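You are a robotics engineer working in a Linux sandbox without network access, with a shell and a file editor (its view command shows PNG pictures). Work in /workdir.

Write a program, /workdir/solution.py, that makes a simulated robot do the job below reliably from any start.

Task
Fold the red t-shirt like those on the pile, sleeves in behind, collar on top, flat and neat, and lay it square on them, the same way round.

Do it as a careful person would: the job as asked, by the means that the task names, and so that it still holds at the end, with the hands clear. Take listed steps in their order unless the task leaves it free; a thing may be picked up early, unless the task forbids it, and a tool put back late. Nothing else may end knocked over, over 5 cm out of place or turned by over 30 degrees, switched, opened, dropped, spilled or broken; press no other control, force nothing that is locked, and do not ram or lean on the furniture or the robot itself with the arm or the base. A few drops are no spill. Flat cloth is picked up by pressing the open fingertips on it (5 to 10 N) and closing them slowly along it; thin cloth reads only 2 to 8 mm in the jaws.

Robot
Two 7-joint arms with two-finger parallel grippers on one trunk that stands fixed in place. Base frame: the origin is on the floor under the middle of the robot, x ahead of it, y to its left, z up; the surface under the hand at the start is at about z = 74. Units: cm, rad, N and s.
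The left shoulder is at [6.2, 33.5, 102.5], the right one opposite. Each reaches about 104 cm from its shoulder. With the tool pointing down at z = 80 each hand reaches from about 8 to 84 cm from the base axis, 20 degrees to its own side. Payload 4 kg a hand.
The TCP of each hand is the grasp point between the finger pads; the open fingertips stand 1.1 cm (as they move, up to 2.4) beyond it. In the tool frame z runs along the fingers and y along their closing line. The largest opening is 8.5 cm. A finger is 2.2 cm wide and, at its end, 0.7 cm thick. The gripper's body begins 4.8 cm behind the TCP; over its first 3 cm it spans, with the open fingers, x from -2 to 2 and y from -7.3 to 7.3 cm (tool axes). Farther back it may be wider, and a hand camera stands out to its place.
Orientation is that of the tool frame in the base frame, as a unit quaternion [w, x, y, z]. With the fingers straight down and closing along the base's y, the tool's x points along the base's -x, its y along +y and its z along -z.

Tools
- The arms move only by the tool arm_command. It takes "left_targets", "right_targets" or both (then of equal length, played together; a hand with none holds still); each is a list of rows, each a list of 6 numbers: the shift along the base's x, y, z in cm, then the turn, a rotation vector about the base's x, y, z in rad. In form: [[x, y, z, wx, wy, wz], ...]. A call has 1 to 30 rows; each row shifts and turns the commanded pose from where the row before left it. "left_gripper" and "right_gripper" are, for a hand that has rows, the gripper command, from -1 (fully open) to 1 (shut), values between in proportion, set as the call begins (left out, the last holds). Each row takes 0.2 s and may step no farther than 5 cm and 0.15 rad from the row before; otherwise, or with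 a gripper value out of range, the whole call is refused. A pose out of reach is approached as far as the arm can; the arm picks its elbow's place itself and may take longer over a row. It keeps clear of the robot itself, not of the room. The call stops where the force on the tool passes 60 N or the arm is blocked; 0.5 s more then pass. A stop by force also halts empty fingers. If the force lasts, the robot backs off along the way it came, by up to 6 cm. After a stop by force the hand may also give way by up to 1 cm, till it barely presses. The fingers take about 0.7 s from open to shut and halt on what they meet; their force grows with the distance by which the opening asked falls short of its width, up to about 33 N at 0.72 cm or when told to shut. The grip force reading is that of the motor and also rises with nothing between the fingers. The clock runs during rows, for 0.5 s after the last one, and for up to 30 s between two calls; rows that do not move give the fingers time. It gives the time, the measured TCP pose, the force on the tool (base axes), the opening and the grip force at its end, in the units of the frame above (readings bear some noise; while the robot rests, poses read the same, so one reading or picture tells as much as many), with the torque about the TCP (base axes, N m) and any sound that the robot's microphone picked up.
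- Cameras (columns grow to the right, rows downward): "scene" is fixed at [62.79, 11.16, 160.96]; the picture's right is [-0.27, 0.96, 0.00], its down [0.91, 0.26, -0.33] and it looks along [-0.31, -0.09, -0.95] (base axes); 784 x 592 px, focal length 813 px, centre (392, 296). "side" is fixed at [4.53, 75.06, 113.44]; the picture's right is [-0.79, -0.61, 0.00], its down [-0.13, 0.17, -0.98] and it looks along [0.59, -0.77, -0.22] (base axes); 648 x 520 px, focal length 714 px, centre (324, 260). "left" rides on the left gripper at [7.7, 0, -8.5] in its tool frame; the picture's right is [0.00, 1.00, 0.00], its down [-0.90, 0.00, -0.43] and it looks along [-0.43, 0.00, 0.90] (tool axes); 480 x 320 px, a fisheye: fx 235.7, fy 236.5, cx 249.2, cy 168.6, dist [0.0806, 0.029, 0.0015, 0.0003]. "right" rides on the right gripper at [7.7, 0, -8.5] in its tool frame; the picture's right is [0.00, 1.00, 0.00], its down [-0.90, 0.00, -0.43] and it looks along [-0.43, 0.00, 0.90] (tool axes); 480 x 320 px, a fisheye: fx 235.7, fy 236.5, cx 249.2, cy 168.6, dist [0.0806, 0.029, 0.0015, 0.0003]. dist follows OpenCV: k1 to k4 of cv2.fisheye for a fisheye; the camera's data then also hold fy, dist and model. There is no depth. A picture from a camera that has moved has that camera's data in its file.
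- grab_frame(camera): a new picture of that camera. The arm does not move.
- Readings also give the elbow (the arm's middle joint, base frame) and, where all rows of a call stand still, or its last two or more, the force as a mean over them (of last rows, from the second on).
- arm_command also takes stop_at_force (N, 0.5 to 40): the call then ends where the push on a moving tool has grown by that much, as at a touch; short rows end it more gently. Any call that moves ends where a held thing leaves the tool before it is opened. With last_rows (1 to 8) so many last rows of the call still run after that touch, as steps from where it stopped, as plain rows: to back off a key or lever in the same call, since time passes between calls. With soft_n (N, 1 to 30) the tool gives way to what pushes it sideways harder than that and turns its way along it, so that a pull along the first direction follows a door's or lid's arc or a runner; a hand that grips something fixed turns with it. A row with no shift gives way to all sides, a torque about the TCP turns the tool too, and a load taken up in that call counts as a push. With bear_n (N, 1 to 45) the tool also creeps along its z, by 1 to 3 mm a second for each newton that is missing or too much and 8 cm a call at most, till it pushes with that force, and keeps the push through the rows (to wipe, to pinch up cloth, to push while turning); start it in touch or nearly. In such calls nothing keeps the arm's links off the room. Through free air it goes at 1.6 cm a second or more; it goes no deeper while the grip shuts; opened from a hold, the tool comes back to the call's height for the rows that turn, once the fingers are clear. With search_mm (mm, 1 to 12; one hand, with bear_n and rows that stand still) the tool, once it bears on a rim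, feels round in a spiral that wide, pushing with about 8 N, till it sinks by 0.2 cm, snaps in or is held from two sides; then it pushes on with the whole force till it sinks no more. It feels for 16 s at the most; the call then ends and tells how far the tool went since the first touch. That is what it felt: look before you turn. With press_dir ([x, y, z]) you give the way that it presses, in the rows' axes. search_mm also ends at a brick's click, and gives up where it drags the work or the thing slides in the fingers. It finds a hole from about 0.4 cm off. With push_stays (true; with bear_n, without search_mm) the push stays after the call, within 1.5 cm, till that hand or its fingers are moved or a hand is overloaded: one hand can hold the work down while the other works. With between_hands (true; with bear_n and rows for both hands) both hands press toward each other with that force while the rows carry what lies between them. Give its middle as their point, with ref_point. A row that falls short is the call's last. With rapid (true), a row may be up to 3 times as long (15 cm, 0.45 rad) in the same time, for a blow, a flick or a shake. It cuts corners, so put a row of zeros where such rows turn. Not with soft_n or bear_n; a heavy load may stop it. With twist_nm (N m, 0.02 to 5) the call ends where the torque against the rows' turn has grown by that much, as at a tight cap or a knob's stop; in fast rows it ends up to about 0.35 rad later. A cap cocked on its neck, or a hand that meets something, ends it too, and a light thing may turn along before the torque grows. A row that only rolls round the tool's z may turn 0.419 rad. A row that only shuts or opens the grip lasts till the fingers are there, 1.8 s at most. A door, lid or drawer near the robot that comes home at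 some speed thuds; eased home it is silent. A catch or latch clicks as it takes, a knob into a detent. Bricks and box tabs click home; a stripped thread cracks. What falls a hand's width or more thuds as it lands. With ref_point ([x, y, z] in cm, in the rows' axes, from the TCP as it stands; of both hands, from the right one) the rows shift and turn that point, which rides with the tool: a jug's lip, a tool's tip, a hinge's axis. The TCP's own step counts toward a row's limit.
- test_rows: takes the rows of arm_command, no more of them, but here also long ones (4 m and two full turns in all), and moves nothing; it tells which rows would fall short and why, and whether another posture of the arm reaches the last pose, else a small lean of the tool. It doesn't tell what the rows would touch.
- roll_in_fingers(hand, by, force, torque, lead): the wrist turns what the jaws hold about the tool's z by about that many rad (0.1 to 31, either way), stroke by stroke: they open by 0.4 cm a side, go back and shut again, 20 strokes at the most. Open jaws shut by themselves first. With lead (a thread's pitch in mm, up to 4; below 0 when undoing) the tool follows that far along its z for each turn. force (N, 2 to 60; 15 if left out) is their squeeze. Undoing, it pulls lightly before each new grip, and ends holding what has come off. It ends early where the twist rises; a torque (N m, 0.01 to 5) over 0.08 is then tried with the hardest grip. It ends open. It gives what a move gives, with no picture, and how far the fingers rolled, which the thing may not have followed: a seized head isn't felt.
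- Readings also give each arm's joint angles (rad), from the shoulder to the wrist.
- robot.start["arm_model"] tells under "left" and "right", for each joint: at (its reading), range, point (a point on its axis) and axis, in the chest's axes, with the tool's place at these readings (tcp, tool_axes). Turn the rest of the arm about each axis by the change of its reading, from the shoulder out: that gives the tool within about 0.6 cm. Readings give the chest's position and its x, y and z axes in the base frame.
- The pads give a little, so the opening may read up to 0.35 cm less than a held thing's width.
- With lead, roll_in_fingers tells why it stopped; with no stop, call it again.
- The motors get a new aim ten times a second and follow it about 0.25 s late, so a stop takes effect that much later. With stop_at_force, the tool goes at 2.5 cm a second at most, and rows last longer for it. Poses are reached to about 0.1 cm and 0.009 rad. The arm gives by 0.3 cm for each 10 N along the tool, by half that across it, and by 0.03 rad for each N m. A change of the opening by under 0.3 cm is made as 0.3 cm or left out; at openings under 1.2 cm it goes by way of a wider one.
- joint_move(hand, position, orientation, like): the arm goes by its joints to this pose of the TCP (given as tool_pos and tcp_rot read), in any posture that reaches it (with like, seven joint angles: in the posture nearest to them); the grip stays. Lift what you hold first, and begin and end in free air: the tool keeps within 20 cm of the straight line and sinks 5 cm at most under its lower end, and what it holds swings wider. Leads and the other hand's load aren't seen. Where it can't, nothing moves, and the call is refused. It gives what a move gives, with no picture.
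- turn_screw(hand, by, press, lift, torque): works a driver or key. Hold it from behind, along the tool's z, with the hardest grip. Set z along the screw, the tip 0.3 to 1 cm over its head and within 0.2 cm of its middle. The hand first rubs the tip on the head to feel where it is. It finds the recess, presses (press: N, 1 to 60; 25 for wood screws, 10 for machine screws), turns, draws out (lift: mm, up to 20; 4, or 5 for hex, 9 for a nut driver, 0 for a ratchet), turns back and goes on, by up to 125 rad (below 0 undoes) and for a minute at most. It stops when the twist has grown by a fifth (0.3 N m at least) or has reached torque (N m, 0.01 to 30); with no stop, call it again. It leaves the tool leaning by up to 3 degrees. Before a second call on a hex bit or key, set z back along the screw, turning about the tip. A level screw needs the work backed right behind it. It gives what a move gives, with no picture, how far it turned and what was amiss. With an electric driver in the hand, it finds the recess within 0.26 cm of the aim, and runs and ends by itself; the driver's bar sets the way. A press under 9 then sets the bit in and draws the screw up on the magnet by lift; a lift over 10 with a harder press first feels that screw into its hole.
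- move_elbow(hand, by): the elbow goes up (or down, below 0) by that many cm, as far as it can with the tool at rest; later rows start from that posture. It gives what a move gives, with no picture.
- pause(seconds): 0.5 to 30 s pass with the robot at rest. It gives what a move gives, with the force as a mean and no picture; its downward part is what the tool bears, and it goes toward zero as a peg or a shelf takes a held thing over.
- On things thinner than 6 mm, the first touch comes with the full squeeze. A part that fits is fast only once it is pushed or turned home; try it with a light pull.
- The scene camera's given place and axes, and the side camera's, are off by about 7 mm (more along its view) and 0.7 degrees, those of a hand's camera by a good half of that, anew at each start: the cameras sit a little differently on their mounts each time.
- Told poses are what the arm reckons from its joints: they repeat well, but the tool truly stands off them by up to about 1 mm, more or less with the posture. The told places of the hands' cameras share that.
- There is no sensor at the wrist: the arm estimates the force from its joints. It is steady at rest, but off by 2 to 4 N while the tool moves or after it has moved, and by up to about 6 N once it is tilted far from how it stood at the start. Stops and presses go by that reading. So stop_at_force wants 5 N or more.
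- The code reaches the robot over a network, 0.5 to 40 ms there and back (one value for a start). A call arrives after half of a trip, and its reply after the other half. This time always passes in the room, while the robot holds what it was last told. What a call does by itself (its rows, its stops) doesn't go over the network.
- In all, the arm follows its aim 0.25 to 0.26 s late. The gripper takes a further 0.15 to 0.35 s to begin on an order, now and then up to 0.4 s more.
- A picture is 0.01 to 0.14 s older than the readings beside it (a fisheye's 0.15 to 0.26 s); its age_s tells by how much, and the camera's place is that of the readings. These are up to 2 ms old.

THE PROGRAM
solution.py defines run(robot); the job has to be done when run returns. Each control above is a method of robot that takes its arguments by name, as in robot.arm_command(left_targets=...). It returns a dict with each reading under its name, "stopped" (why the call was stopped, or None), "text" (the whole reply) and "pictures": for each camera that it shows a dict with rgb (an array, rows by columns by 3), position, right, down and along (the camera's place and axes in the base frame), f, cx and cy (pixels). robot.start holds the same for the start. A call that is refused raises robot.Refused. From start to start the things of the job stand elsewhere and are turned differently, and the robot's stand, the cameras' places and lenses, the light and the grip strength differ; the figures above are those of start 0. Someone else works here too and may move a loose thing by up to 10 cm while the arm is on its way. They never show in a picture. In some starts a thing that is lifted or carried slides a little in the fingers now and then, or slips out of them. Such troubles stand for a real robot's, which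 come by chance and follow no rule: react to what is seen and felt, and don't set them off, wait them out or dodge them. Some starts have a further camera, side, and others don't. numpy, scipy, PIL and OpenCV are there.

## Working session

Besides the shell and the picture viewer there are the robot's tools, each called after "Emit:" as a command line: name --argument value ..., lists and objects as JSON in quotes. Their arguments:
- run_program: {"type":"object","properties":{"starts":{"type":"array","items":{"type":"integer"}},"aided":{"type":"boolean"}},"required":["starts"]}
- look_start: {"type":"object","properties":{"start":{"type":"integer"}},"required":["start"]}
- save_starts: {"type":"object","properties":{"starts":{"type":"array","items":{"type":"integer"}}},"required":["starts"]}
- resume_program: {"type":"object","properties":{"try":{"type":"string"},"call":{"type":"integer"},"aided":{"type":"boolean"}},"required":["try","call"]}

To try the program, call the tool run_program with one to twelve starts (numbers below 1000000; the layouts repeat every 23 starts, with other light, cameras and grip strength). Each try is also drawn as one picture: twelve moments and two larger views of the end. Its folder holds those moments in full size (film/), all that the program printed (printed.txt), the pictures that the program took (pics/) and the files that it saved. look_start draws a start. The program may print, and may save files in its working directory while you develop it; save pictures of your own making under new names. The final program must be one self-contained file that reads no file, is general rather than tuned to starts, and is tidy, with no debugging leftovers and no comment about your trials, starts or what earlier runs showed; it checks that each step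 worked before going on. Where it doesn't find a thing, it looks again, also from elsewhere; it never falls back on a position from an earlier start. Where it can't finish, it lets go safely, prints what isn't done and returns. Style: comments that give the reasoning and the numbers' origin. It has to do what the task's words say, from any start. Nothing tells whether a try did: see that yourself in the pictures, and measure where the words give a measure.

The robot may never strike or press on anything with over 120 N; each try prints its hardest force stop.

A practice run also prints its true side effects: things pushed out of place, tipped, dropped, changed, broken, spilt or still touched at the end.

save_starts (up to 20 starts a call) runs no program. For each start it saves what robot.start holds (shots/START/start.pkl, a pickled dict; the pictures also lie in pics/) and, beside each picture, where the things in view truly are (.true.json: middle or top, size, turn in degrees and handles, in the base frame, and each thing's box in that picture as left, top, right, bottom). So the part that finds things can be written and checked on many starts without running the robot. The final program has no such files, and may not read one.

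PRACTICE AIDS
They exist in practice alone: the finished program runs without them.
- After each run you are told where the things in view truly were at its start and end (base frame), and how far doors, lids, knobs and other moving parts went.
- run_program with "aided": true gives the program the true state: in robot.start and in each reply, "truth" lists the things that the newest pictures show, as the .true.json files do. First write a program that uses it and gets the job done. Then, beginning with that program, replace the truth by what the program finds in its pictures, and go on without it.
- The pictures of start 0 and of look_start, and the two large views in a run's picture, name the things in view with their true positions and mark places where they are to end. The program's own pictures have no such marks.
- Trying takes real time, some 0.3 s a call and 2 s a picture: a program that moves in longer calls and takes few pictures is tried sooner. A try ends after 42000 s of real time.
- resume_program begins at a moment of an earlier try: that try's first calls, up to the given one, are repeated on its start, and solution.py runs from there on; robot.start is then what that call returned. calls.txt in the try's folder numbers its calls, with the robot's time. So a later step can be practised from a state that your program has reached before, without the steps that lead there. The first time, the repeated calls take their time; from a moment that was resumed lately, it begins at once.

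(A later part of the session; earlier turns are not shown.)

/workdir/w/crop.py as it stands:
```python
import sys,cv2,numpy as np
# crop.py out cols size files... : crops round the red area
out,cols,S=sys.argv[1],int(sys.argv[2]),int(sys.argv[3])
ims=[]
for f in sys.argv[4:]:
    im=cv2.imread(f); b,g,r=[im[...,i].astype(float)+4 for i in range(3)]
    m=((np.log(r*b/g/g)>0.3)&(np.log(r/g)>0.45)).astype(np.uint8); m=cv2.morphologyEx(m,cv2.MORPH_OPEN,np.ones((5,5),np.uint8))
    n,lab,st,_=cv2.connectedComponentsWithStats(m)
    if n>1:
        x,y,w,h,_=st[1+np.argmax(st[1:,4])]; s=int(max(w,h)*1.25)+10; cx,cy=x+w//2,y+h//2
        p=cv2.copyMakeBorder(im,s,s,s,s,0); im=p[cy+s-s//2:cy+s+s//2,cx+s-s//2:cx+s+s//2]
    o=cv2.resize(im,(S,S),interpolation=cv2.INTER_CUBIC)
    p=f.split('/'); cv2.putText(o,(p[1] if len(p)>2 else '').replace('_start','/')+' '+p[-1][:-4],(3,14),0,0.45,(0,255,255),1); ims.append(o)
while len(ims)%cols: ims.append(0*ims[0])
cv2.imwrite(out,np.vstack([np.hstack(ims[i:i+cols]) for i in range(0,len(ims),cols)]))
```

```bash
cd /workdir; sed -n '/## pat/,$p' runs/025_start290/log.txt | cut -c1-230 | head -40; for d in runs/025_start*; do echo ${d:14} $(grep -h "= relief" $d/log.txt | sed 's/base.*top/top/') $(grep -h "= packet" $d/log.txt | tail -1 | sed 's/.*size//; s/TRUTH.*//') $(grep -h "= result" $d/log.txt | sed 's/TRUTH.*//'); done; f=""; for d in runs/025_start*; do f="$f $(ls $d/d*_result.png 2>/dev/null)"; done; python3 w/crop.py w/s.png 4 400 $f
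```

```text
## pat t 307.1 real 7447
move_elbow right 308.4 None [63.63, -24.24, 92.46] [21.51, -15.09, 137.3] [0.89, 0.586, 0.855, 1.976, 2.004, -0.182, -2.899]
  t=312.3 dt=3.9 rows=13 real=7  L [49.51,45.22,98.43] F[-0.2,-0.4,0.4] w=3.04 g=0.1 J[-0.4,0.4,-0.1,1.6,0.1,1.2,0.2] E[21,39,141]
  t=314.9 dt=2.6 rows=9 real=5  R [66.29,-19.93,89.63] F[1.2,-0.1,1.3] w=5.04 g=0.0 J[1.0,1.3,1.8,1.6,1.6,-1.5,-3.1] E[30,0,111]
      ! right hand out of reach, approached as far as the arm can: row 3 (row 3: joint 7 at its end (1 is at the shoulder); short by 2.1 cm and 0.105 rad)
  t=315.7 dt=0.8 rows=7 real=2  R [66.3,-19.93,89.64] F[1.2,-0.1,1.3] w=5.04 g=0.1 J[1.0,1.3,1.8,1.6,1.6,-1.5,-3.1] E[30,0,111]
      ! right hand out of reach, approached as far as the arm can: row 1 (row 1: joint 7 at its end (1 is at the shoulder); short by 2.4 cm and 0.122 rad)
  t=316.4 dt=0.7 rows=7 real=2  R [66.29,-19.93,89.64] F[1.2,-0.1,1.3] w=5.04 g=0.1 J[1.0,1.3,1.8,1.6,1.6,-1.5,-3.1] E[30,0,111]
      ! right hand out of reach, approached as far as the arm can: row 1 (row 1: joint 7 at its end (1 is at the shoulder); short by 2.4 cm and 0.122 rad)
  t=317.2 dt=0.8 rows=7 real=2  R [66.29,-19.93,89.63] F[1.3,0.0,1.3] w=5.04 g=0.0 J[1.0,1.3,1.8,1.6,1.6,-1.5,-3.1] E[30,0,111]
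      ! right hand out of reach, approached as far as the arm can: row 1 (row 1: joint 7 at its end (1 is at the shoulder); short by 2.4 cm and 0.122 rad)
  t=317.9 dt=0.7 rows=7 real=3  R [66.29,-19.92,89.63] F[1.2,-0.1,1.3] w=5.04 g=0.0 J[1.0,1.3,1.8,1.6,1.6,-1.5,-3.1] E[30,0,111]
      ! right hand out of reach, approached as far as the arm can: row 1 (row 1: joint 7 at its end (1 is at the shoulder); short by 2.4 cm and 0.122 rad)
  t=318.7 dt=0.8 rows=7 real=2  R [66.29,-19.93,89.63] F[1.3,0.0,1.3] w=5.04 g=0.0 J[1.0,1.3,1.8,1.6,1.6,-1.5,-3.1] E[30,0,111]
      ! right hand out of reach, approached as far as the arm can: row 1 (row 1: joint 7 at its end (1 is at the shoulder); short by 2.4 cm and 0.122 rad)
MISHAP the right hand fell short
  t=319.4 dt=0.7 rows=3 real=2  R [66.29,-19.93,89.63] F[1.3,0.0,1.3] w=5.04 g=0.0 J[1.0,1.3,1.8,1.6,1.6,-1.5,-3.1] E[30,0,111]
      ! right hand out of reach, approached as far as the arm can: row 1 (row 1: joint 7 at its end (1 is at the shoulder); short by 2.5 cm and 0.122 rad)
  t=320.2 dt=0.8 rows=3 real=2  R [66.29,-19.93,89.63] F[1.3,0.0,1.3] w=5.04 g=0.0 J[1.0,1.3,1.8,1.6,1.6,-1.5,-3.1] E[30,0,111]
      ! right hand out of reach, approached as far as the arm can: row 1 (row 1: joint 7 at its end (1 is at the shoulder); short by 2.5 cm and 0.122 rad)
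  t=320.9 dt=0.7 rows=3 real=3  R [66.29,-19.93,89.63] F[1.3,0.0,1.4] w=5.04 g=0.1 J[1.0,1.3,1.8,1.6,1.6,-1.5,-3.1] E[30,0,111]
      ! right hand out of reach, approached as far as the arm can: row 1 (row 1: joint 7 at its end (1 is at the shoulder); short by 2.5 cm and 0.122 rad)
  t=321.6 dt=0.7 rows=3 real=3  R [66.29,-19.93,89.64] F[1.3,-0.1,1.4] w=5.04 g=0.1 J[1.0,1.3,1.8,1.6,1.6,-1.5,-3.1] E[30,0,111]
      ! right hand out of reach, approached as far as the arm can: row 1 (row 1: joint 7 at its end (1 is at the shoulder); short by 2.5 cm and 0.122 rad)
  t=322.4 dt=0.8 rows=3 real=3  R [66.3,-19.93,89.63] F[1.3,-0.1,1.3] w=5.04 g=0.1 J[1.0,1.3,1.8,1.6,1.6,-1.5,-3.1] E[30,0,111]
      ! right hand out of reach, approached as far as the arm can: row 1 (row 1: joint 7 at its end (1 is at the shoulder); short by 2.5 cm and 0.122 rad)
  t=323.1 dt=0.7 rows=3 real=3  R [66.29,-19.93,89.64] F[1.3,0.0,1.4] w=5.04 g=0.1 J[1.0,1.3,1.8,1.6,1.6,-1.5,-3.1] E[30,0,111]
      ! right hand out of reach, approached as far as the arm can: row 1 (row 1: joint 7 at its end (1 is at the shoulder); short by 2.5 cm and 0.122 rad)
MISHAP the right hand fell short
## put_down t 323.1 real 7487
  t=325.3 dt=2.2 rows=4 real=7  L [49.46,45.37,101.59] F[0.3,0.2,0.1] w=3.72 g=0.0 J[-0.4,0.4,-0.1,1.5,0.0,1.3,0.2] E[20,39,142] R [66.19,-19.73,90.56] F[2.4,0.5,0.8] w=3.72 g=0.1 J[1.0,1.3,1.8,1.6,1.6,-1.5,-3.1] E[30,0,113]
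      ! right hand out of reach, approached as far as the arm can: row 2 (row 2: joint 7 at its end (1 is at the shoulder); short by 2.1 cm and 0.017 rad)
  t=326.0 dt=0.7 rows=3 real=2  L [49.31,45.32,103.75] F[0.2,-1.0,-0.6] w=3.72 g=0.0 J[-0.4,0.4,-0.1,1.5,0.0,1.3,0.2] E[19,39,142] R [66.2,-19.64,91.37] F[3.3,1.3,0.0] w=3.72 g=0.0 J[1.0,1.3,1.8,1.6,1.6,-1.5,-3.1] E[30,0,112]
      ! right hand out of reach, approached as far as the arm can: row 1 (row 1: joint 7 at its end (1 is at the shoulder); short by 2.5 cm and 0.017 rad)
  t=326.8 dt=0.8 rows=3 real=3  L [49.22,45.41,104.81] F[0.4,-0.4,0.5] w=3.72 g=0.0 J[-0.4,0.3,-0.1,1.4,0.1,1.4,0.2] E[19,39,142] R [66.12,-19.54,91.96] F[3.3,0.1,0.4] w=3.72 g=0.0 J[1.0,1.3,1.8,1.5,1.6,-1.5,-3.1] E[30,0,113]
      ! right hand out of reach, approached as far as the arm can: row 1 (row 1: joint 7 at its end (1 is at the shoulder); short by 2.3 cm and 0.017 rad)
  t=327.5 dt=0.7 rows=3 real=3  L [49.25,45.29,105.3] F[-1.5,-2.8,-0.5] w=3.72 g=0.0 J[-0.4,0.3,-0.1,1.4,0.0,1.4,0.2] E[19,39,142] R [66.1,-19.55,92.42] F[2.6,0.0,1.2] w=3.72 g=0.0 J[1.0,1.3,1.9,1.5,1.6,-1.5,-3.1] E[30,0,112]
      ! right hand out of reach, approached as far as the arm can: row 1 (row 1: joint 7 at its end (1 is at the shoulder); short by 2.1 cm and 0.017 rad)
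  t=328.2 dt=0.7 rows=2 real=2  L [49.22,45.49,105.87] F[-1.9,-3.1,-0.7] w=3.72 g=0.1 J[-0.4,0.3,-0.1,1.4,0.0,1.4,0.2] E[19,39,142] R [66.1,-19.45,92.85] F[2.2,0.5,-0.1] w=3.72 g=0.2 J[1.0,1.3,1.9,1.5,1.6,-1.5,-3.1] E[30,0,113]
      ! right hand out of reach, approached as far as the arm can: row 1 (row 1: joint 7 at its end (1 is at the shoulder); short by 4.4 cm and 0.035 rad)
260 = relief [81.45, 80.45, 79.45] top 82.1 23.06 19.21 misfit 0.2 edges [9.0, 9.4, 9.5, 9.0] [9.2, 9.9, 9.8, 8.8] = result lo [-11.92, -11.13] hi [11.65, 8.34] pile [10.86, 8.95] area 405.56
277 = relief [80.91, 80.31, 79.91] top 81.5 23.22 21.48 misfit 0.31 edges [10.7, 9.7, 10.1, 10.6] [9.8, 10.3, 10.7, 10.3] = result lo [-10.97, -11.14] hi [12.26, 10.44] pile [10.9, 9.05] area 439.08
278 = relief [81.26, 80.66, 80.06] top 81.8 24.25 20.03 misfit 0.66 edges [9.6, 9.9, 9.6, 10.2] [9.8, 10.0, 9.9, 8.4] = result lo [-14.1, -8.4] hi [10.77, 11.65] pile [10.77, 8.96] area 400.28
286 = relief [80.92, 80.12, 79.72] top 81.1 23.45 21.05 misfit 0.24 edges [10.3, 10.2, 10.1, 10.0] [9.5, 10.0, 10.4, 10.4] = result lo [-11.3, -10.83] hi [12.32, 10.06] pile [10.96, 9.02] area 455.36
288 = relief [80.8, 80.4, 80.0] top 81.1 22.41 19.59 misfit 0.29 edges [9.9, 9.5, 9.4, 9.6] [8.6, 9.6, 9.7, 9.5] = result lo [-10.49, -10.66] hi [11.95, 8.82] pile [10.88, 8.99] area 391.72
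289 = relief [80.83, 80.23, 79.63] top 81.5 22.41 21.09 misfit 0.4 edges [10.7, 10.4, 10.2, 10.2] [10.1, 10.4, 10.3, 8.5] = result lo [-10.81, -11.05] hi [11.51, 10.12] pile [10.92, 9.01] area 408.84
290 22.62 19.44 misfit 0.24 edges [8.9, 9.8, 9.8, 9.4] [9.7, 9.7, 9.4, 9.3]
291 = relief [80.99, 80.59, 80.39] top 81.3 22.9 20.26 misfit 0.31 edges [10.0, 9.9, 9.9, 9.7] [9.2, 9.9, 10.3, 9.7] = result lo [-10.68, -10.59] hi [12.01, 10.31] pile [10.96, 8.99] area 418.36
294 = relief [82.23, 80.23, 78.83] top 82.8 23.58 21.08 misfit 0.46 edges [8.8, 10.1, 9.7, 10.5] [9.6, 9.8, 10.0, 8.7] = result lo [-11.72, -9.73] hi [12.15, 12.14] pile [10.89, 8.98] area 417.96
295 = relief [81.28, 80.28, 79.48] top 81.8 20.95 19.61 misfit 0.21 edges [9.8, 9.1, 9.3, 9.0] [9.7, 9.9, 9.5, 8.8] = result lo [-9.22, -9.14] hi [12.08, 10.86] pile [10.72, 8.9] area 368.48
296 = relief [81.2, 80.4, 80.2] top 81.2 22.27 21.01 misfit 0.32 edges [11.0, 9.7, 9.9, 9.8] [8.2, 10.1, 10.4, 9.7] = result lo [-10.08, -10.69] hi [12.29, 10.13] pile [10.91, 8.95] area 410.04
298 = relief [80.27, 79.87, 79.47] top 81.2 22.06 20.25 misfit 0.25 edges [10.1, 9.8, 9.4, 9.6] [9.0, 9.7, 10.3, 9.5] = result lo [-10.72, -11.03] hi [11.43, 9.05] pile [10.86, 8.95] area 399.4
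```

View /workdir/w/s.png

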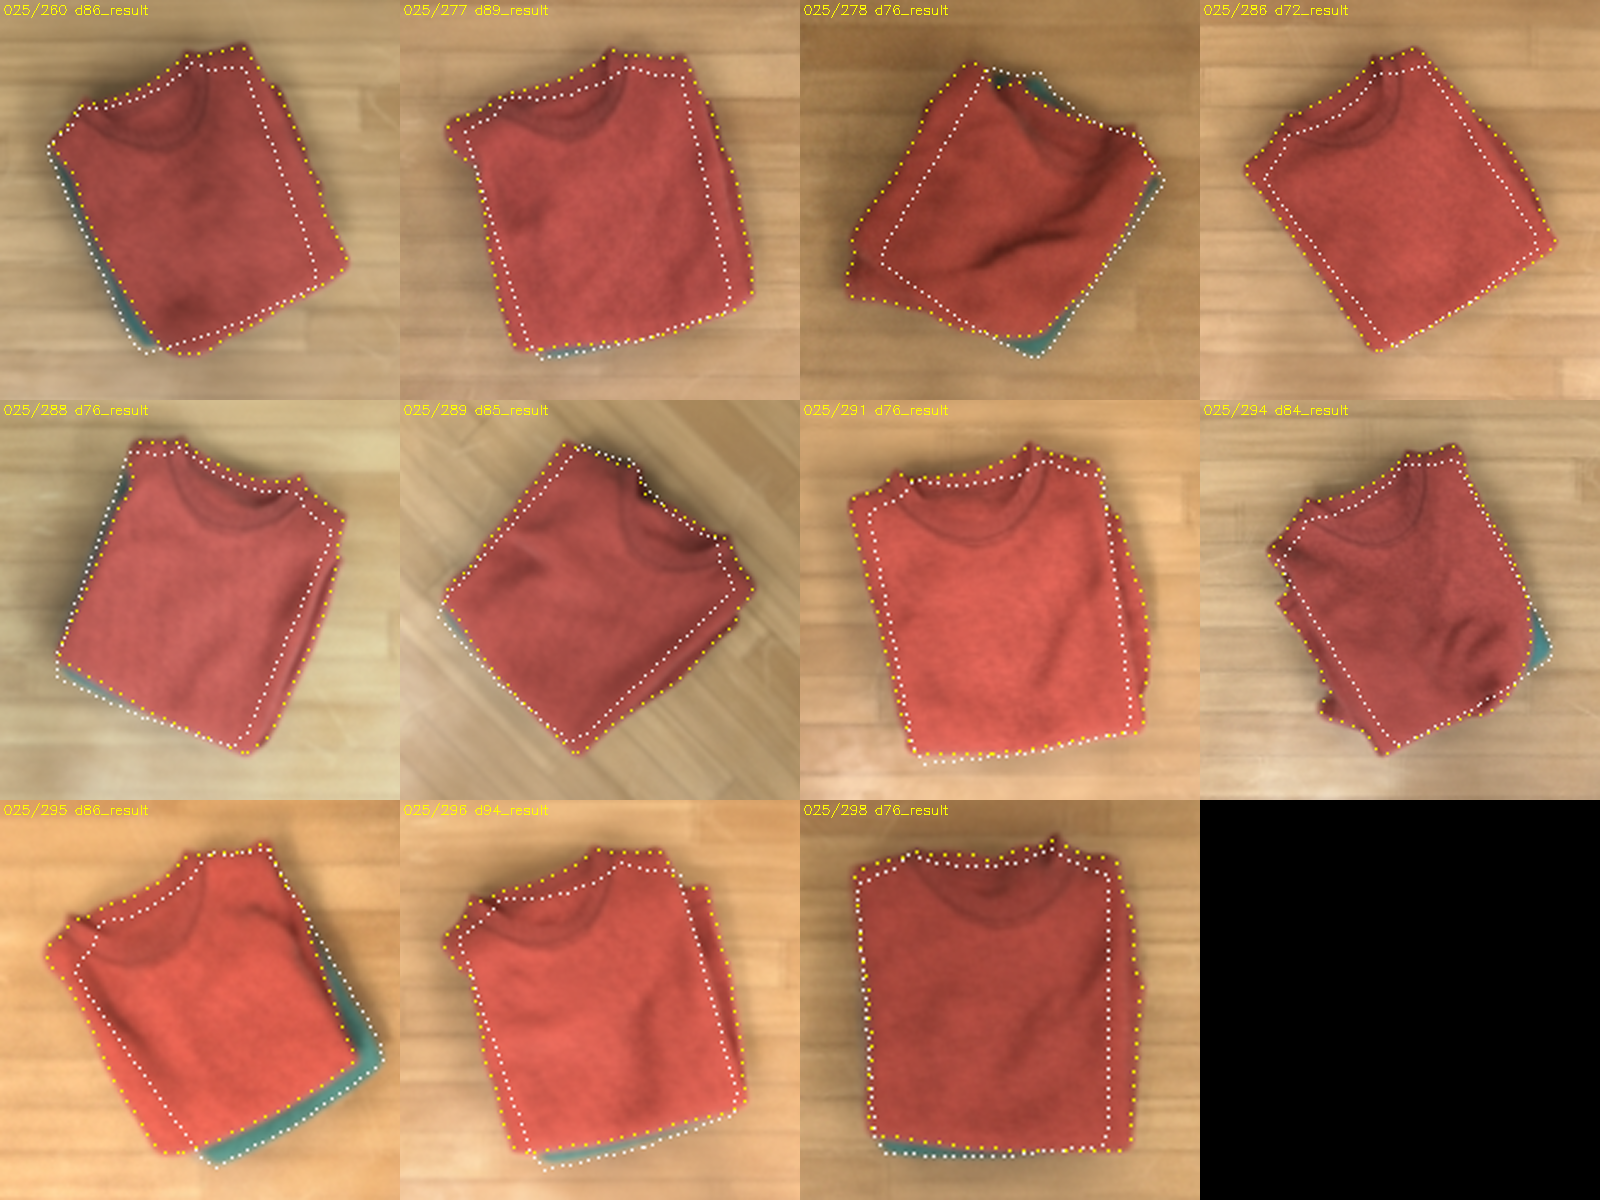

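```bash
cd /workdir; grep -h "SOFT\|MISHAP" runs/025_start*/log.txt | sort | uniq -c | cut -c1-150; sed -n '/### grip 1/,/## pat/p' runs/025_start290/log.txt | grep "^  t=\|!" | sed 's/L \[.*R \[/R [/' | cut -c1-170 | tail -9; sed -n '/## fold_in_half/,/## lay_on_pile/p' runs/025_start295/log.txt | cut -c1-250; python3 w/crop.py w/s.png 4 400 $(ls runs/025_start295/d*fold_in_half* runs/025_start295/d*packet* | sort -V | head -12)
```

```text
      3 MISHAP stopped in row 1 (right hand): the force on the tool changed by as much as was asked; the commanded pose now lies on the row's line, as
     11 MISHAP stopped in row 2 (left hand): the force on the tool changed by as much as was asked; the commanded pose now lies on the row's line, as 
     13 MISHAP stopped in row 2 (right hand): the force on the tool changed by as much as was asked; the commanded pose now lies on the row's line, as
      3 MISHAP the right hand fell short
      2 SOFT the folded shirt is not of the pile's size
      1 SOFT the folded shirt is not square
      2 SOFT the shirt does not lie square on the pile
  t=290.1 dt=1.3 rows=1 real=82  R [66.01,20.64,77.53] F[1.7,-2.9,0.2] w=3.6 g=0.0 J[0.3,1.4,-1.1,0.7,0.8,0.9,0.1] E[46,-21,109]
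  t=291.4 dt=1.3 rows=3 real=78  R [66.32,20.61,77.0] F[1.7,-3.3,8.9] w=3.64 g=0.1 J[0.4,1.5,-1.1,0.6,0.8,1.0,0.2] E[45,-19,108]
  t=293.0 dt=1.6 rows=5 real=142  R [64.97,21.76,77.03] F[3.4,-4.2,9.0] w=0.56 g=33.7 J[0.4,1.4,-1.1,0.6,0.8,1.0,0.1] E[45,-19,108]
  t=294.4 dt=1.4 rows=3 real=107  R [64.77,21.35,81.78] F[1.8,-4.0,-2.1] w=0.56 g=33.6 J[0.2,1.5,-1.3,0.7,0.6,1.0,0.3] E[47,-24,107]
  t=296.9 dt=2.5 rows=7 real=122  R [60.08,15.05,97.48] F[2.0,-4.6,-1.0] w=0.56 g=34.2 J[0.0,1.0,-1.2,1.2,0.7,0.8,-0.1] E[42,-32,124]
  t=301.6 dt=4.7 rows=20 real=384  R [55.04,-16.54,97.44] F[0.5,-1.2,-0.4] w=0.52 g=33.8 J[0.7,0.3,0.2,2.0,1.0,0.5,-2.0] E[16,-25,143]
  t=303.8 dt=2.2 rows=6 real=218  R [64.83,-22.57,81.63] F[0.1,-0.6,4.4] w=0.52 g=34.0 J[1.0,1.0,1.0,2.0,1.0,-0.4,-2.2] E[27,-5,126]
  t=305.1 dt=1.3 rows=1 real=47  R [64.72,-22.6,81.46] F[0.3,-0.5,2.6] w=3.04 g=0.0 J[1.0,1.0,1.0,2.0,1.0,-0.4,-2.2] E[27,-5,126]
  t=307.1 dt=2.0 rows=5 real=38  R [63.71,-24.22,92.43] F[0.5,-0.5,2.1] w=3.04 g=0.1 J[1.0,0.6,1.0,2.0,1.8,-0.3,-2.8] E[21,-12,136]
## fold_in_half t 237.0 real 4689
choice 20 5.08
pinch left [45.19, 20.33] 6.96 right [55.91, 10.74] 6.96
  t=240.4 dt=3.4 rows=12 real=9  L [44.88,20.52,86.47] F[-1.4,-1.4,-2.3] w=3.84 g=0.1 J[-0.0,0.4,-0.4,2.1,0.3,0.4,0.4] E[22,34,141] R [55.87,10.82,86.02] F[-0.8,-0.6,0.4] w=3.84 g=0.1 J[0.5,1.0,-0.3,0.8,0.0,1.3,-1.6] E[37,-15,124]
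  t=242.8 dt=2.4 rows=4 real=66  L [44.9,20.53,76.64] F[-2.3,0.1,5.8] w=3.87 g=0.4 J[0.2,0.6,-0.1,2.2,0.4,0.1,0.2] E[31,30,136] R [56.08,10.87,76.48] F[0.4,2.0,7.0] w=4.68 g=3.6 J[0.5,1.1,-0.2,0.9,0.0,1.1,-1.5] E[39,-14,121]
  t=248.3 dt=5.5 rows=1 real=224  L [45.1,20.5,76.83] F[-1.3,0.4,8.2] w=0.33 g=20.5 J[0.2,0.6,-0.1,2.2,0.4,0.1,0.2] E[30,29,137] R [56.28,10.95,76.87] F[0.4,1.5,9.3] w=0.57 g=3.4 J[0.5,1.1,-0.2,0.9,0.0,1.1,-1.5] E[39,-14,121]
   got (0.33, 20.5, 0.21) (0.57, 3.4, 0.2)
  t=250.2 dt=1.9 rows=7 real=75  L [29.57,7.7,78.13] F[-1.2,-0.5,-0.3] w=0.27 g=20.2 J[0.9,0.5,0.0,2.3,0.2,0.3,-0.2] E[19,16,139] R [40.34,-1.94,77.85] F[-0.3,1.2,0.1] w=0.33 g=20.9 J[0.4,0.8,-0.3,1.8,0.0,0.6,-1.5] E[32,-22,133]
   led TRUTH c[[78.5, 43.1, 75.4], [82.3, 37.2, 76.2], [53.5, 19.7, 75.5], [60.1, 17.8, 78.2]] n[49.3, 14.4, 74.2] open 0.49 top 78.3
  t=253.6 dt=3.4 rows=10 real=138  L [52.98,28.08,84.28] F[-1.5,-0.9,0.3] w=0.27 g=21.2 J[-0.2,0.6,-0.3,1.9,0.1,0.6,0.8] E[28,38,138] R [60.32,15.26,84.07] F[-1.4,-0.1,0.5] w=0.27 g=20.9 J[0.5,1.0,-0.3,1.1,0.0,0.8,-1.5] E[37,-16,126]
   led TRUTH c[[61.7, 31.5, 75.3], [65.4, 26.1, 76.2], [36.6, 6.7, 75.7], [43.4, 5.4, 78.3]] n[33.9, 2.2, 75.0] open 0.48 top 78.5
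   = swing 2.17 place [49.44, 14.77, 0.68] TRUTH c[[61.5, 31.6, 75.3], [65.5, 26.1, 76.2], [55.6, 23.0, 78.6], [55.8, 18.3, 75.1]] n[55.4, 21.0, 80.6] open 0.27 top 82.9
  t=255.7 dt=2.1 rows=3 real=77  L [58.78,36.2,79.09] F[-2.2,-1.9,-1.0] w=0.27 g=20.3 J[-0.3,0.8,-0.3,1.7,0.1,0.6,0.9] E[33,44,133] R [66.16,22.91,79.02] F[-0.5,1.6,0.4] w=0.27 g=21.1 J[0.6,1.2,-0.3,0.7,0.0,0.8,-1.4] E[40,-12,117]
   led TRUTH c[[61.5, 31.6, 75.3], [65.5, 26.1, 76.2], [55.6, 23.0, 78.6], [55.8, 18.3, 75.1]] n[55.4, 21.0, 80.6] open 0.27 top 82.9
  t=257.1 dt=1.4 rows=1 real=57  L [58.77,36.19,79.09] F[-2.4,-0.9,-1.1] w=3.0 g=0.0 J[-0.3,0.8,-0.3,1.7,0.1,0.6,0.9] E[34,44,133] R [66.17,22.9,79.03] F[-0.2,1.2,0.3] w=3.0 g=0.1 J[0.6,1.2,-0.3,0.7,0.0,0.8,-1.4] E[40,-12,117]
  t=259.4 dt=2.3 rows=5 real=69  L [60.24,37.53,90.07] F[-0.9,0.4,-0.2] w=3.0 g=0.1 J[-0.4,0.6,-0.3,1.5,0.0,0.9,0.9] E[29,43,136] R [67.49,24.09,89.81] F[0.7,0.8,1.5] w=3.0 g=0.0 J[0.6,1.1,-0.3,0.7,0.1,0.8,-1.4] E[38,-14,122]
  t=264.0 dt=4.6 rows=20 real=12  L [49.03,45.72,98.43] F[-1.0,-0.8,-1.5] w=3.0 g=0.1 J[-0.3,0.4,-0.1,1.6,0.0,1.2,0.3] E[20,39,142] R [67.7,-12.24,105.15] F[0.3,0.6,0.5] w=3.0 g=0.1 J[0.0,0.9,-0.8,0.7,0.5,1.6,1.4] E[38,-33,130]
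  t=265.3 dt=1.3 rows=3 real=4  L [49.02,45.74,98.42] F[-1.3,-0.8,-1.3] w=3.0 g=0.0 J[-0.3,0.4,-0.1,1.6,0.0,1.2,0.3] E[21,39,142] R [66.09,-7.42,105.16] F[-0.4,1.7,0.2] w=3.0 g=0.0 J[0.1,0.9,-0.9,0.7,0.5,1.6,1.3] E[39,-32,129]
  t=269.9 dt=4.6 rows=20 real=14  L [49.03,45.73,98.42] F[-1.9,0.3,-1.1] w=3.0 g=0.1 J[-0.3,0.4,-0.1,1.6,0.0,1.2,0.3] E[21,39,142] R [58.35,5.51,105.23] F[-0.4,-0.1,-0.1] w=3.0 g=0.0 J[0.6,0.8,-0.2,0.7,0.3,1.6,-1.7] E[30,-16,132]
  t=271.2 dt=1.3 rows=3 real=4  L [49.04,45.72,98.42] F[-1.9,0.2,-1.2] w=3.0 g=0.0 J[-0.3,0.4,-0.1,1.6,0.0,1.2,0.3] E[21,39,142] R [61.54,1.46,105.14] F[0.2,1.0,0.5] w=3.0 g=0.0 J[0.6,0.8,-0.2,0.7,0.4,1.5,-1.6] E[31,-17,132]
pile [68.43, -0.5, 0.57] 21.43 17.8 misfit 0.17 err [-0.17, 0.23] 0.54
  t=275.2 dt=4.0 rows=11 real=10  L [50.68,26.32,114.41] F[-0.7,-0.5,0.4] w=3.0 g=0.0 J[-0.0,0.2,-0.2,1.3,0.1,1.4,-0.0] E[15,34,144] R [49.15,-45.36,98.35] F[-0.6,0.5,1.0] w=3.0 g=0.0 J[-0.6,0.4,-0.5,1.6,0.2,1.2,0.1] E[20,-43,141]
shirt area 338.32 TRUTH c[[63.6, 33.1, 75.0], [66.7, 27.8, 75.3], [59.8, 29.5, 75.3], [58.7, 23.2, 74.9]] n[62.4, 29.6, 77.3] open 0.25 top 78.7
SOFT the folded shirt is not of the pile's size
   = packet [58.15, 25.13, 0.63] size 19.57 18.52 misfit 0.23 edges [9.3, 9.1, 9.0, 8.7] [9.5, 9.3, 9.1, 8.7] TRUTH c[[63.6, 33.1, 75.0], [66.7, 27.8, 75.3], [59.8, 29.5, 75.3], [58.7, 23.2, 74.9]] n[62.4, 29.6, 77.3] open 0.25 top 78.7
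## lay_on_pile t 275.2 real 5487
```

View /workdir/w/s.png

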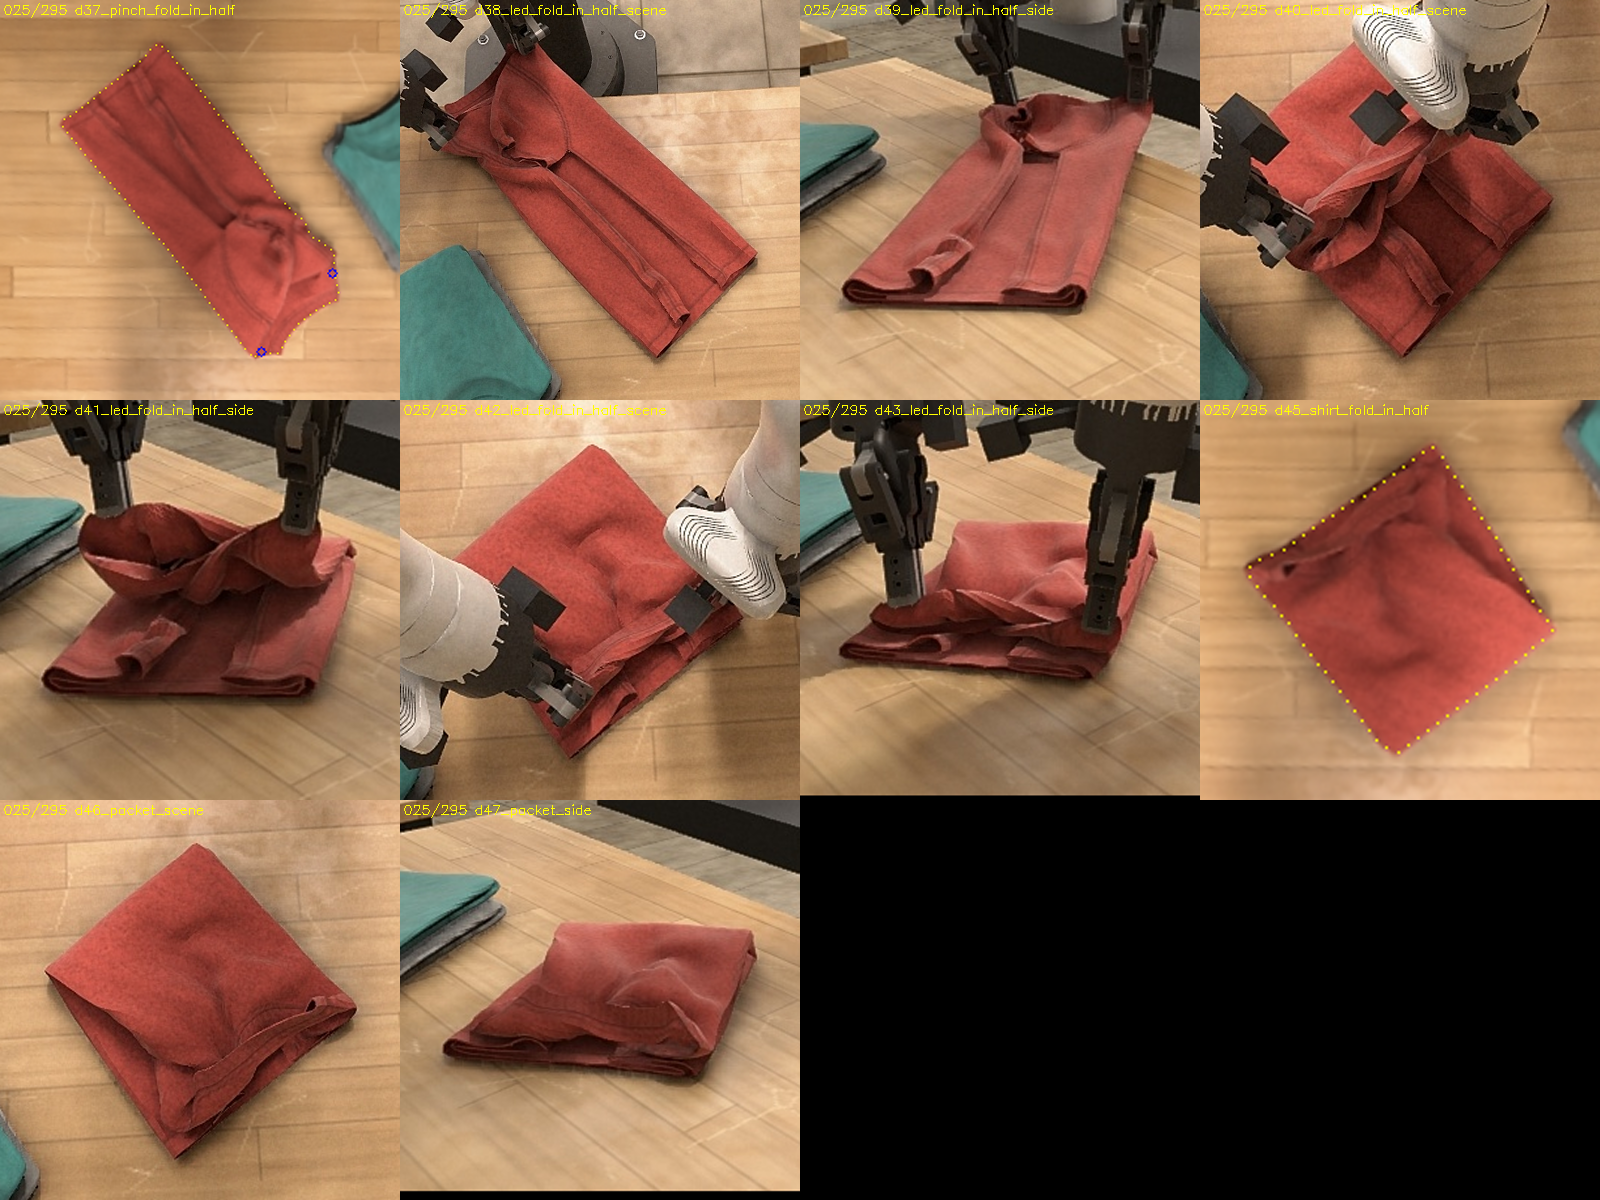

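```bash
cd /workdir/w; wc -l a_motion.py b_vision.py c_plan.py c_job.py; cat a_motion.py
```

```text
  295 a_motion.py
  306 b_vision.py
  156 c_plan.py
  728 c_job.py
 1485 total
"""Folds the red t-shirt and lays it on the pile.

The heap is drawn out and spread by its corners till the hem lies free. Hung by the hem, the shirt
is laid flat on its face. Both sides are folded onto its back and the shoulders onto the hem, and
both hands carry it to the pile. Lengths are in cm, angles in rad.
"""
import re
from contextlib import suppress
from functools import cache
from itertools import product

import cv2
import numpy as np
from scipy import ndimage
from scipy.spatial.transform import Rotation

LEFT, RIGHT = "left", "right"
HANDS = (LEFT, RIGHT)
SIDE = {LEFT: 1, RIGHT: -1}
OTHER = {LEFT: RIGHT, RIGHT: LEFT}
UP = np.array([0.0, 0.0, 1.0])


class Mishap(Exception):
    """A step did not work as planned; the job starts again from a fresh look."""


class Missed(Mishap):
    """The cloth was not where the fingers went for it; the step can be tried again."""


def require(condition, otherwise):
    if not condition:
        raise Mishap(otherwise)


# ---------------------------------------------------------------- plane geometry

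def unit(a):
    return np.stack([np.cos(a), np.sin(a)], -1)


def angle(v):
    v = np.asarray(v)
    return np.arctan2(v[..., 1], v[..., 0])


def wrap(a):
    return (a + np.pi) % (2 * np.pi) - np.pi


def length(v):
    return np.linalg.norm(v, axis=-1)


def placed(place, points):
    """Points (u ahead, v to the left) of the frame place = (x, y, turn), in the base frame."""
    place, points = np.asarray(place, float), np.asarray(points, float)
    ahead, left = unit(place[..., 2]), unit(place[..., 2] + np.pi / 2)
    return place[..., :2] + points[..., :1] * ahead + points[..., 1:] * left


def seen_from(place, points):
    """The inverse of placed."""
    d = np.asarray(points, float) - place[:2]
    return np.stack([d @ unit(place[2]), d @ unit(place[2] + np.pi / 2)], -1)


def ahead_of(place, by):
    return place + np.r_[by * unit(place[2]), 0]


def mirrored(half):
    return half + [(u, -v) for u, v in half[::-1]]


def lattice(us, vs):
    return np.stack(np.meshgrid(us, vs, indexing="ij"), -1)


def along_line(points, step):
    """Evenly spaced points along a polyline."""
    points = np.asarray(points, float)
    run = np.r_[0, np.cumsum(length(np.diff(points, axis=0)))]
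    at = np.arange(0, run[-1], step)
    return np.stack([np.interp(at, run, column) for column in points.T], -1)


# ---------------------------------------------------------------- the arms
# A pose is (x, y, z, heading, lean x, lean y): the place of the shut fingertips, the compass
# direction of the camera's side of the hand, and how far the fingers point away from straight down.

SHOULDER = {hand: np.array([6.2, 33.4 * SIDE[hand], 102.5]) for hand in HANDS}
UPPER_ARM, FOREARM, HAND_LENGTH = 42.1, 31.45, 33.35    # from the joints of the arm model
FULL_STRETCH = 71.0                                     # shoulder to wrist; the elbow is straight at 73.5
TIP = 2.4                                               # shut fingertips beyond the TCP
CAMERA = np.array([7.7, 0.0, -8.5 - TIP])               # from the fingertips, in tool axes
WIDE_OPEN = 8.5


def tool_axes(pose):
    c, s = unit(pose[3])
    straight_down = np.array([[c, s, 0], [s, -c, 0], [0, 0, -1.0]])
    return Rotation.from_rotvec([pose[5], -pose[4], 0]).as_matrix() @ straight_down


def bearing(hand, point):
    return angle(np.asarray(point)[..., :2] - SHOULDER[hand][:2])


def raised(pose, by):
    return pose + np.array([0, 0, by, 0, 0, 0])


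def nearer_hand(point):
    return min(HANDS, key=lambda hand: length(point - SHOULDER[hand][:2]))


def wrist(point, lean):
    tilt = length(lean)[..., None]
    return point - HAND_LENGTH * np.concatenate([lean * np.sinc(tilt / np.pi), -np.cos(tilt)], -1)


def stretch(hand, point, lean):
    return length(wrist(point, lean) - SHOULDER[hand])


def cramp(hand, point, lean):
    """How far the wrist is too near. The elbow shuts at 30 cm, and an upright upper arm makes
    the shoulder spin round: the wrist keeps 7.5 cm more than a forearm from that elbow."""
    arm = wrist(point, lean) - SHOULDER[hand]
    return np.maximum(np.maximum(33 - length(arm), FOREARM + 7.5 - length(arm - UPPER_ARM * UP)), 0)


def elbow(hand, joint):
    """The elbow's place for a wrist at `joint`: up, in the upright plane through shoulder and wrist."""
    reach = length(joint - SHOULDER[hand])[..., None]
    arm = (joint - SHOULDER[hand]) / reach
    above = UP - arm * arm[..., 2:]
    rise = np.arccos(np.minimum((reach ** 2 + UPPER_ARM ** 2 - FOREARM ** 2) / (2 * reach * UPPER_ARM), 1))
    return SHOULDER[hand] + UPPER_ARM * (np.cos(rise) * arm + np.sin(rise) * above / length(above)[..., None])


def in_air(hand, xy, z, heading, lean=(0.0, 0.0)):
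    """The pose at a point with the given lean, changed along the arm as little as the arm allows."""
    point, extra = np.r_[xy, z], np.arange(-0.9, 1.8, 0.01)
    # At the very end of its reach the hand has to point along the arm.
    leans = np.clip(2 - extra / 0.6, 0, 1)[:, None] * lean + extra[:, None] * unit(bearing(hand, xy))
    need, joint = stretch(hand, point, leans), wrist(point, leans)
    bend = np.arccos(np.clip(((joint - elbow(hand, joint)) * (point - joint)).sum(1) / FOREARM / HAND_LENGTH, -1, 1))
    # The wrist bends by 2.04 rad at most.
    beyond = np.maximum(need - max(69.0, need.min() + 0.6), 0) + cramp(hand, point, leans) + 200 * np.maximum(bend - 1.97, 0)
    return np.r_[point, heading, leans[np.argmin(beyond + np.abs(extra))]]


def facing_out(hand, xy, heading, later=0.0):
    """Of the two headings along a line, the one that points away from the shoulder halfway
    through a later turn of the wrist."""
    out = bearing(hand, xy) - later / 2
    return out + (heading - out + np.pi / 2) % np.pi - np.pi / 2


def on_cloth(hand, xy, z, heading, opening, lean=np.zeros(2)):
    """The pose that sets the open fingers down at height z, or None if out of reach.

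    To reach farther the hand adds to the given lean only square to its closing line, which keeps
    both tips at their heights; where that is not enough, its heading gives way toward the arm's.
    """
    pitch, roll = lean @ unit(heading), lean @ unit(heading + np.pi / 2)
    short = np.interp(opening, [0, 2, 4, 6, 8.5], [0, 0.05, 0.23, 0.55, 1.3])    # open fingers are shorter
    z += (opening / 2 + 0.35) * abs(np.sin(roll)) - short
    off = heading - bearing(hand, xy)
    way = 1 if abs(off) < np.pi / 2 else -1
    for share, most in ((0, 0.6), (0.25, 0.6), (0.5, 0.6), (0.75, 0.7), (1, 1.1)):
        turned = heading - share * ((off + np.pi / 2) % np.pi - np.pi / 2)
        # Leaning back by over 0.6 rad would bring the camera down on the table.
        for tilt in way * np.arange(way * pitch, most if way > 0 else 0.6, 0.02):
            # A leaning finger, 2.2 cm wide, stands on one corner.
            point = np.r_[xy + 0.5 * np.clip(4 * tilt, -1, 1) * unit(turned), z + 1.1 * abs(np.sin(tilt))]
            lean = tilt * unit(turned) + roll * unit(turned + np.pi / 2)
            if max(stretch(hand, point + dz * UP, lean) for dz in (0, 2.5)) < FULL_STRETCH:
                return np.r_[point, turned, lean]
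    return None


class Arms:
    """Moves the hands through poses and keeps track of where they were sent."""

    def __init__(self, robot):
        self.robot, self.reading = robot, robot.start
        self.aim = {hand: self.unwound(hand) for hand in HANDS}
        self.mount = {hand: np.zeros(6) for hand in HANDS}

    def call(self, control, **arguments):
        try:
            self.reading = control(**arguments)
        except self.robot.Refused as refusal:
            raise Mishap("a move was refused: %s" % refusal) from None

    def unwound(self, hand):
        """The measured pose; the last joint tells which way round its heading is wound."""
        wound = -SIDE[hand] * self.reading[hand + "_joint angles"][6]
        return self.measured(hand, bearing(hand, self.reading[hand + "_tool_pos"]) + wound)

    def untangle(self):
        """An arm whose shoulder is turned round backward soon meets its limits: turn it forward."""
        for hand in HANDS:
            if abs(self.reading[hand + "_joint angles"][0]) > 1.5:
                pose = np.r_[SHOULDER[hand] + (40, 0, 4), 0, 0, 0]
                turn = np.roll(Rotation.from_matrix(tool_axes(pose)).as_quat(), 1)
                self.call(self.robot.joint_move, hand=hand, position=(pose[:3] + TIP * UP).tolist(),
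                          orientation=turn.tolist(), like=[0, 0.35, 0, 1.45, 0, 1.4, 0])
                self.aim[hand] = self.unwound(hand)

    def raise_elbows(self):
        """Over many moves an elbow drifts sideways, toward the other arm or a wall: bring it back up."""
        for hand in HANDS:
            pose = self.aim[hand]
            square = unit(bearing(hand, wrist(pose[:3], pose[4:])) + np.pi / 2)
            if abs((self.reading[hand + "_elbow"] - SHOULDER[hand])[:2] @ square) > 12:
                self.call(self.robot.move_elbow, hand=hand, by=30)

    def measured(self, hand, heading):
        axes = Rotation.from_quat(np.roll(self.reading[hand + "_tcp_rot"], -1)).as_matrix()
        fingers = axes[:, 2]
        lean = unit(angle(fingers)) * np.arccos(np.clip(-fingers[2], -1, 1))
        upright = Rotation.from_rotvec([-lean[1], lean[0], 0]).apply(axes[:, 0])
        tip = self.reading[hand + "_tool_pos"] + TIP * fingers
        return np.r_[tip, heading + wrap(angle(upright) - heading), lean]

    def opening(self, hand):
        return self.reading[hand + "_gripper_width"]

    def holds(self, hand):
        """Shut fingers read 0 when empty, and from 0.07 to 1 with cloth between them."""
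        return 0.03 < self.opening(hand) < 1.8

    def holds_firmly(self, hand):
        """Fingers that stall on under 2 mm of cloth before their force has built up lose it."""
        return self.holds(hand) and (self.opening(hand) > 0.2 or self.reading[hand + "_gripper_force"] > 8)

    @staticmethod
    def rows(start, end, count):
        poses = np.linspace(start, end, count + 1)
        axes = np.array([tool_axes(pose) for pose in poses])
        shifts = np.diff(poses[:, :3] - TIP * axes[:, :, 2], axis=0)
        turns = Rotation.from_matrix(axes[1:] @ axes[:-1].transpose(0, 2, 1)).as_rotvec()
        return np.hstack([shifts, turns])

    def move(self, paths, opening=None, patience=5, **options):
        """Takes each hand through its list of poses, all in step; opening is set at the start."""
        rows, sent = {hand: [] for hand in paths}, {hand: [self.aim[hand]] for hand in paths}
        for poses in zip(*paths.values()):
            count = 1
            while True:
                leg = {h: self.rows(sent[h][-1], pose, count) for h, pose in zip(paths, poses)}
                every = np.vstack(list(leg.values()))
                excess = max(length(every[:, :3]).max() / 4.95, length(every[:, 3:]).max() / 0.148)
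                if excess <= 1:
                    break
                count = max(count + 1, int(count * excess))
            for hand, pose in zip(paths, poses):
                rows[hand] += leg[hand].tolist()
                sent[hand] += list(np.linspace(sent[hand][-1], pose, count + 1)[1:])
        total = max(map(len, rows.values()), default=0)
        if opening is not None:
            options.update({hand + "_gripper": 1 - 2 * opening / WIDE_OPEN for hand in paths})
        for first in range(0, total, 30):
            last = min(first + 30, total)
            targets = {hand + "_targets": rows[hand][first:last] for hand in paths}
            self.call(self.robot.arm_command, **targets, **options)
            # A row that the arm can't quite reach ends the call; a few such rows are passed over.
            short = re.search(r"out of reach.*?row (\d+)", self.reading["text"])
            last, trouble = first + int(short[1]) if short else last, self.reading["stopped"]
            for hand in paths:
                passed = np.array(sent[hand][first:last + 1])
                nearest = passed[np.argmin(length(passed[:, :3] - self.reading[hand + "_tool_pos"]))]
                self.aim[hand] = self.measured(hand, nearest[3])
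                if length(self.aim[hand][:3] - passed[-1, :3]) > 3 or short and not patience:
                    trouble = trouble or "the %s hand fell short" % hand
            require(not trouble, trouble)
            if short:
                return self.move({hand: sent[hand][last + 1:] for hand in paths}, None, patience - 1, **options)
            self.aim.update({hand: sent[hand][last] for hand in paths})

    def picture(self, hand):
        """A picture by this hand's camera, with balls that cover the other arm."""
        shot = dict(self.robot.grab_frame(camera=hand)["pictures"][hand], hand=hand)
        pose = self.aim[OTHER[hand]]
        axes = tool_axes(pose)
        limb = [pose[:3] - 4 * axes[:, 2], pose[:3] - HAND_LENGTH * axes[:, 2],
                self.reading[OTHER[hand] + "_elbow"], SHOULDER[OTHER[hand]]]
        shot["balls"] = [(point, 7.5) for point in along_line(limb, 7)] + [(pose[:3] + axes @ CAMERA, 5)]
        return remounted(shot, self.mount[hand])
```

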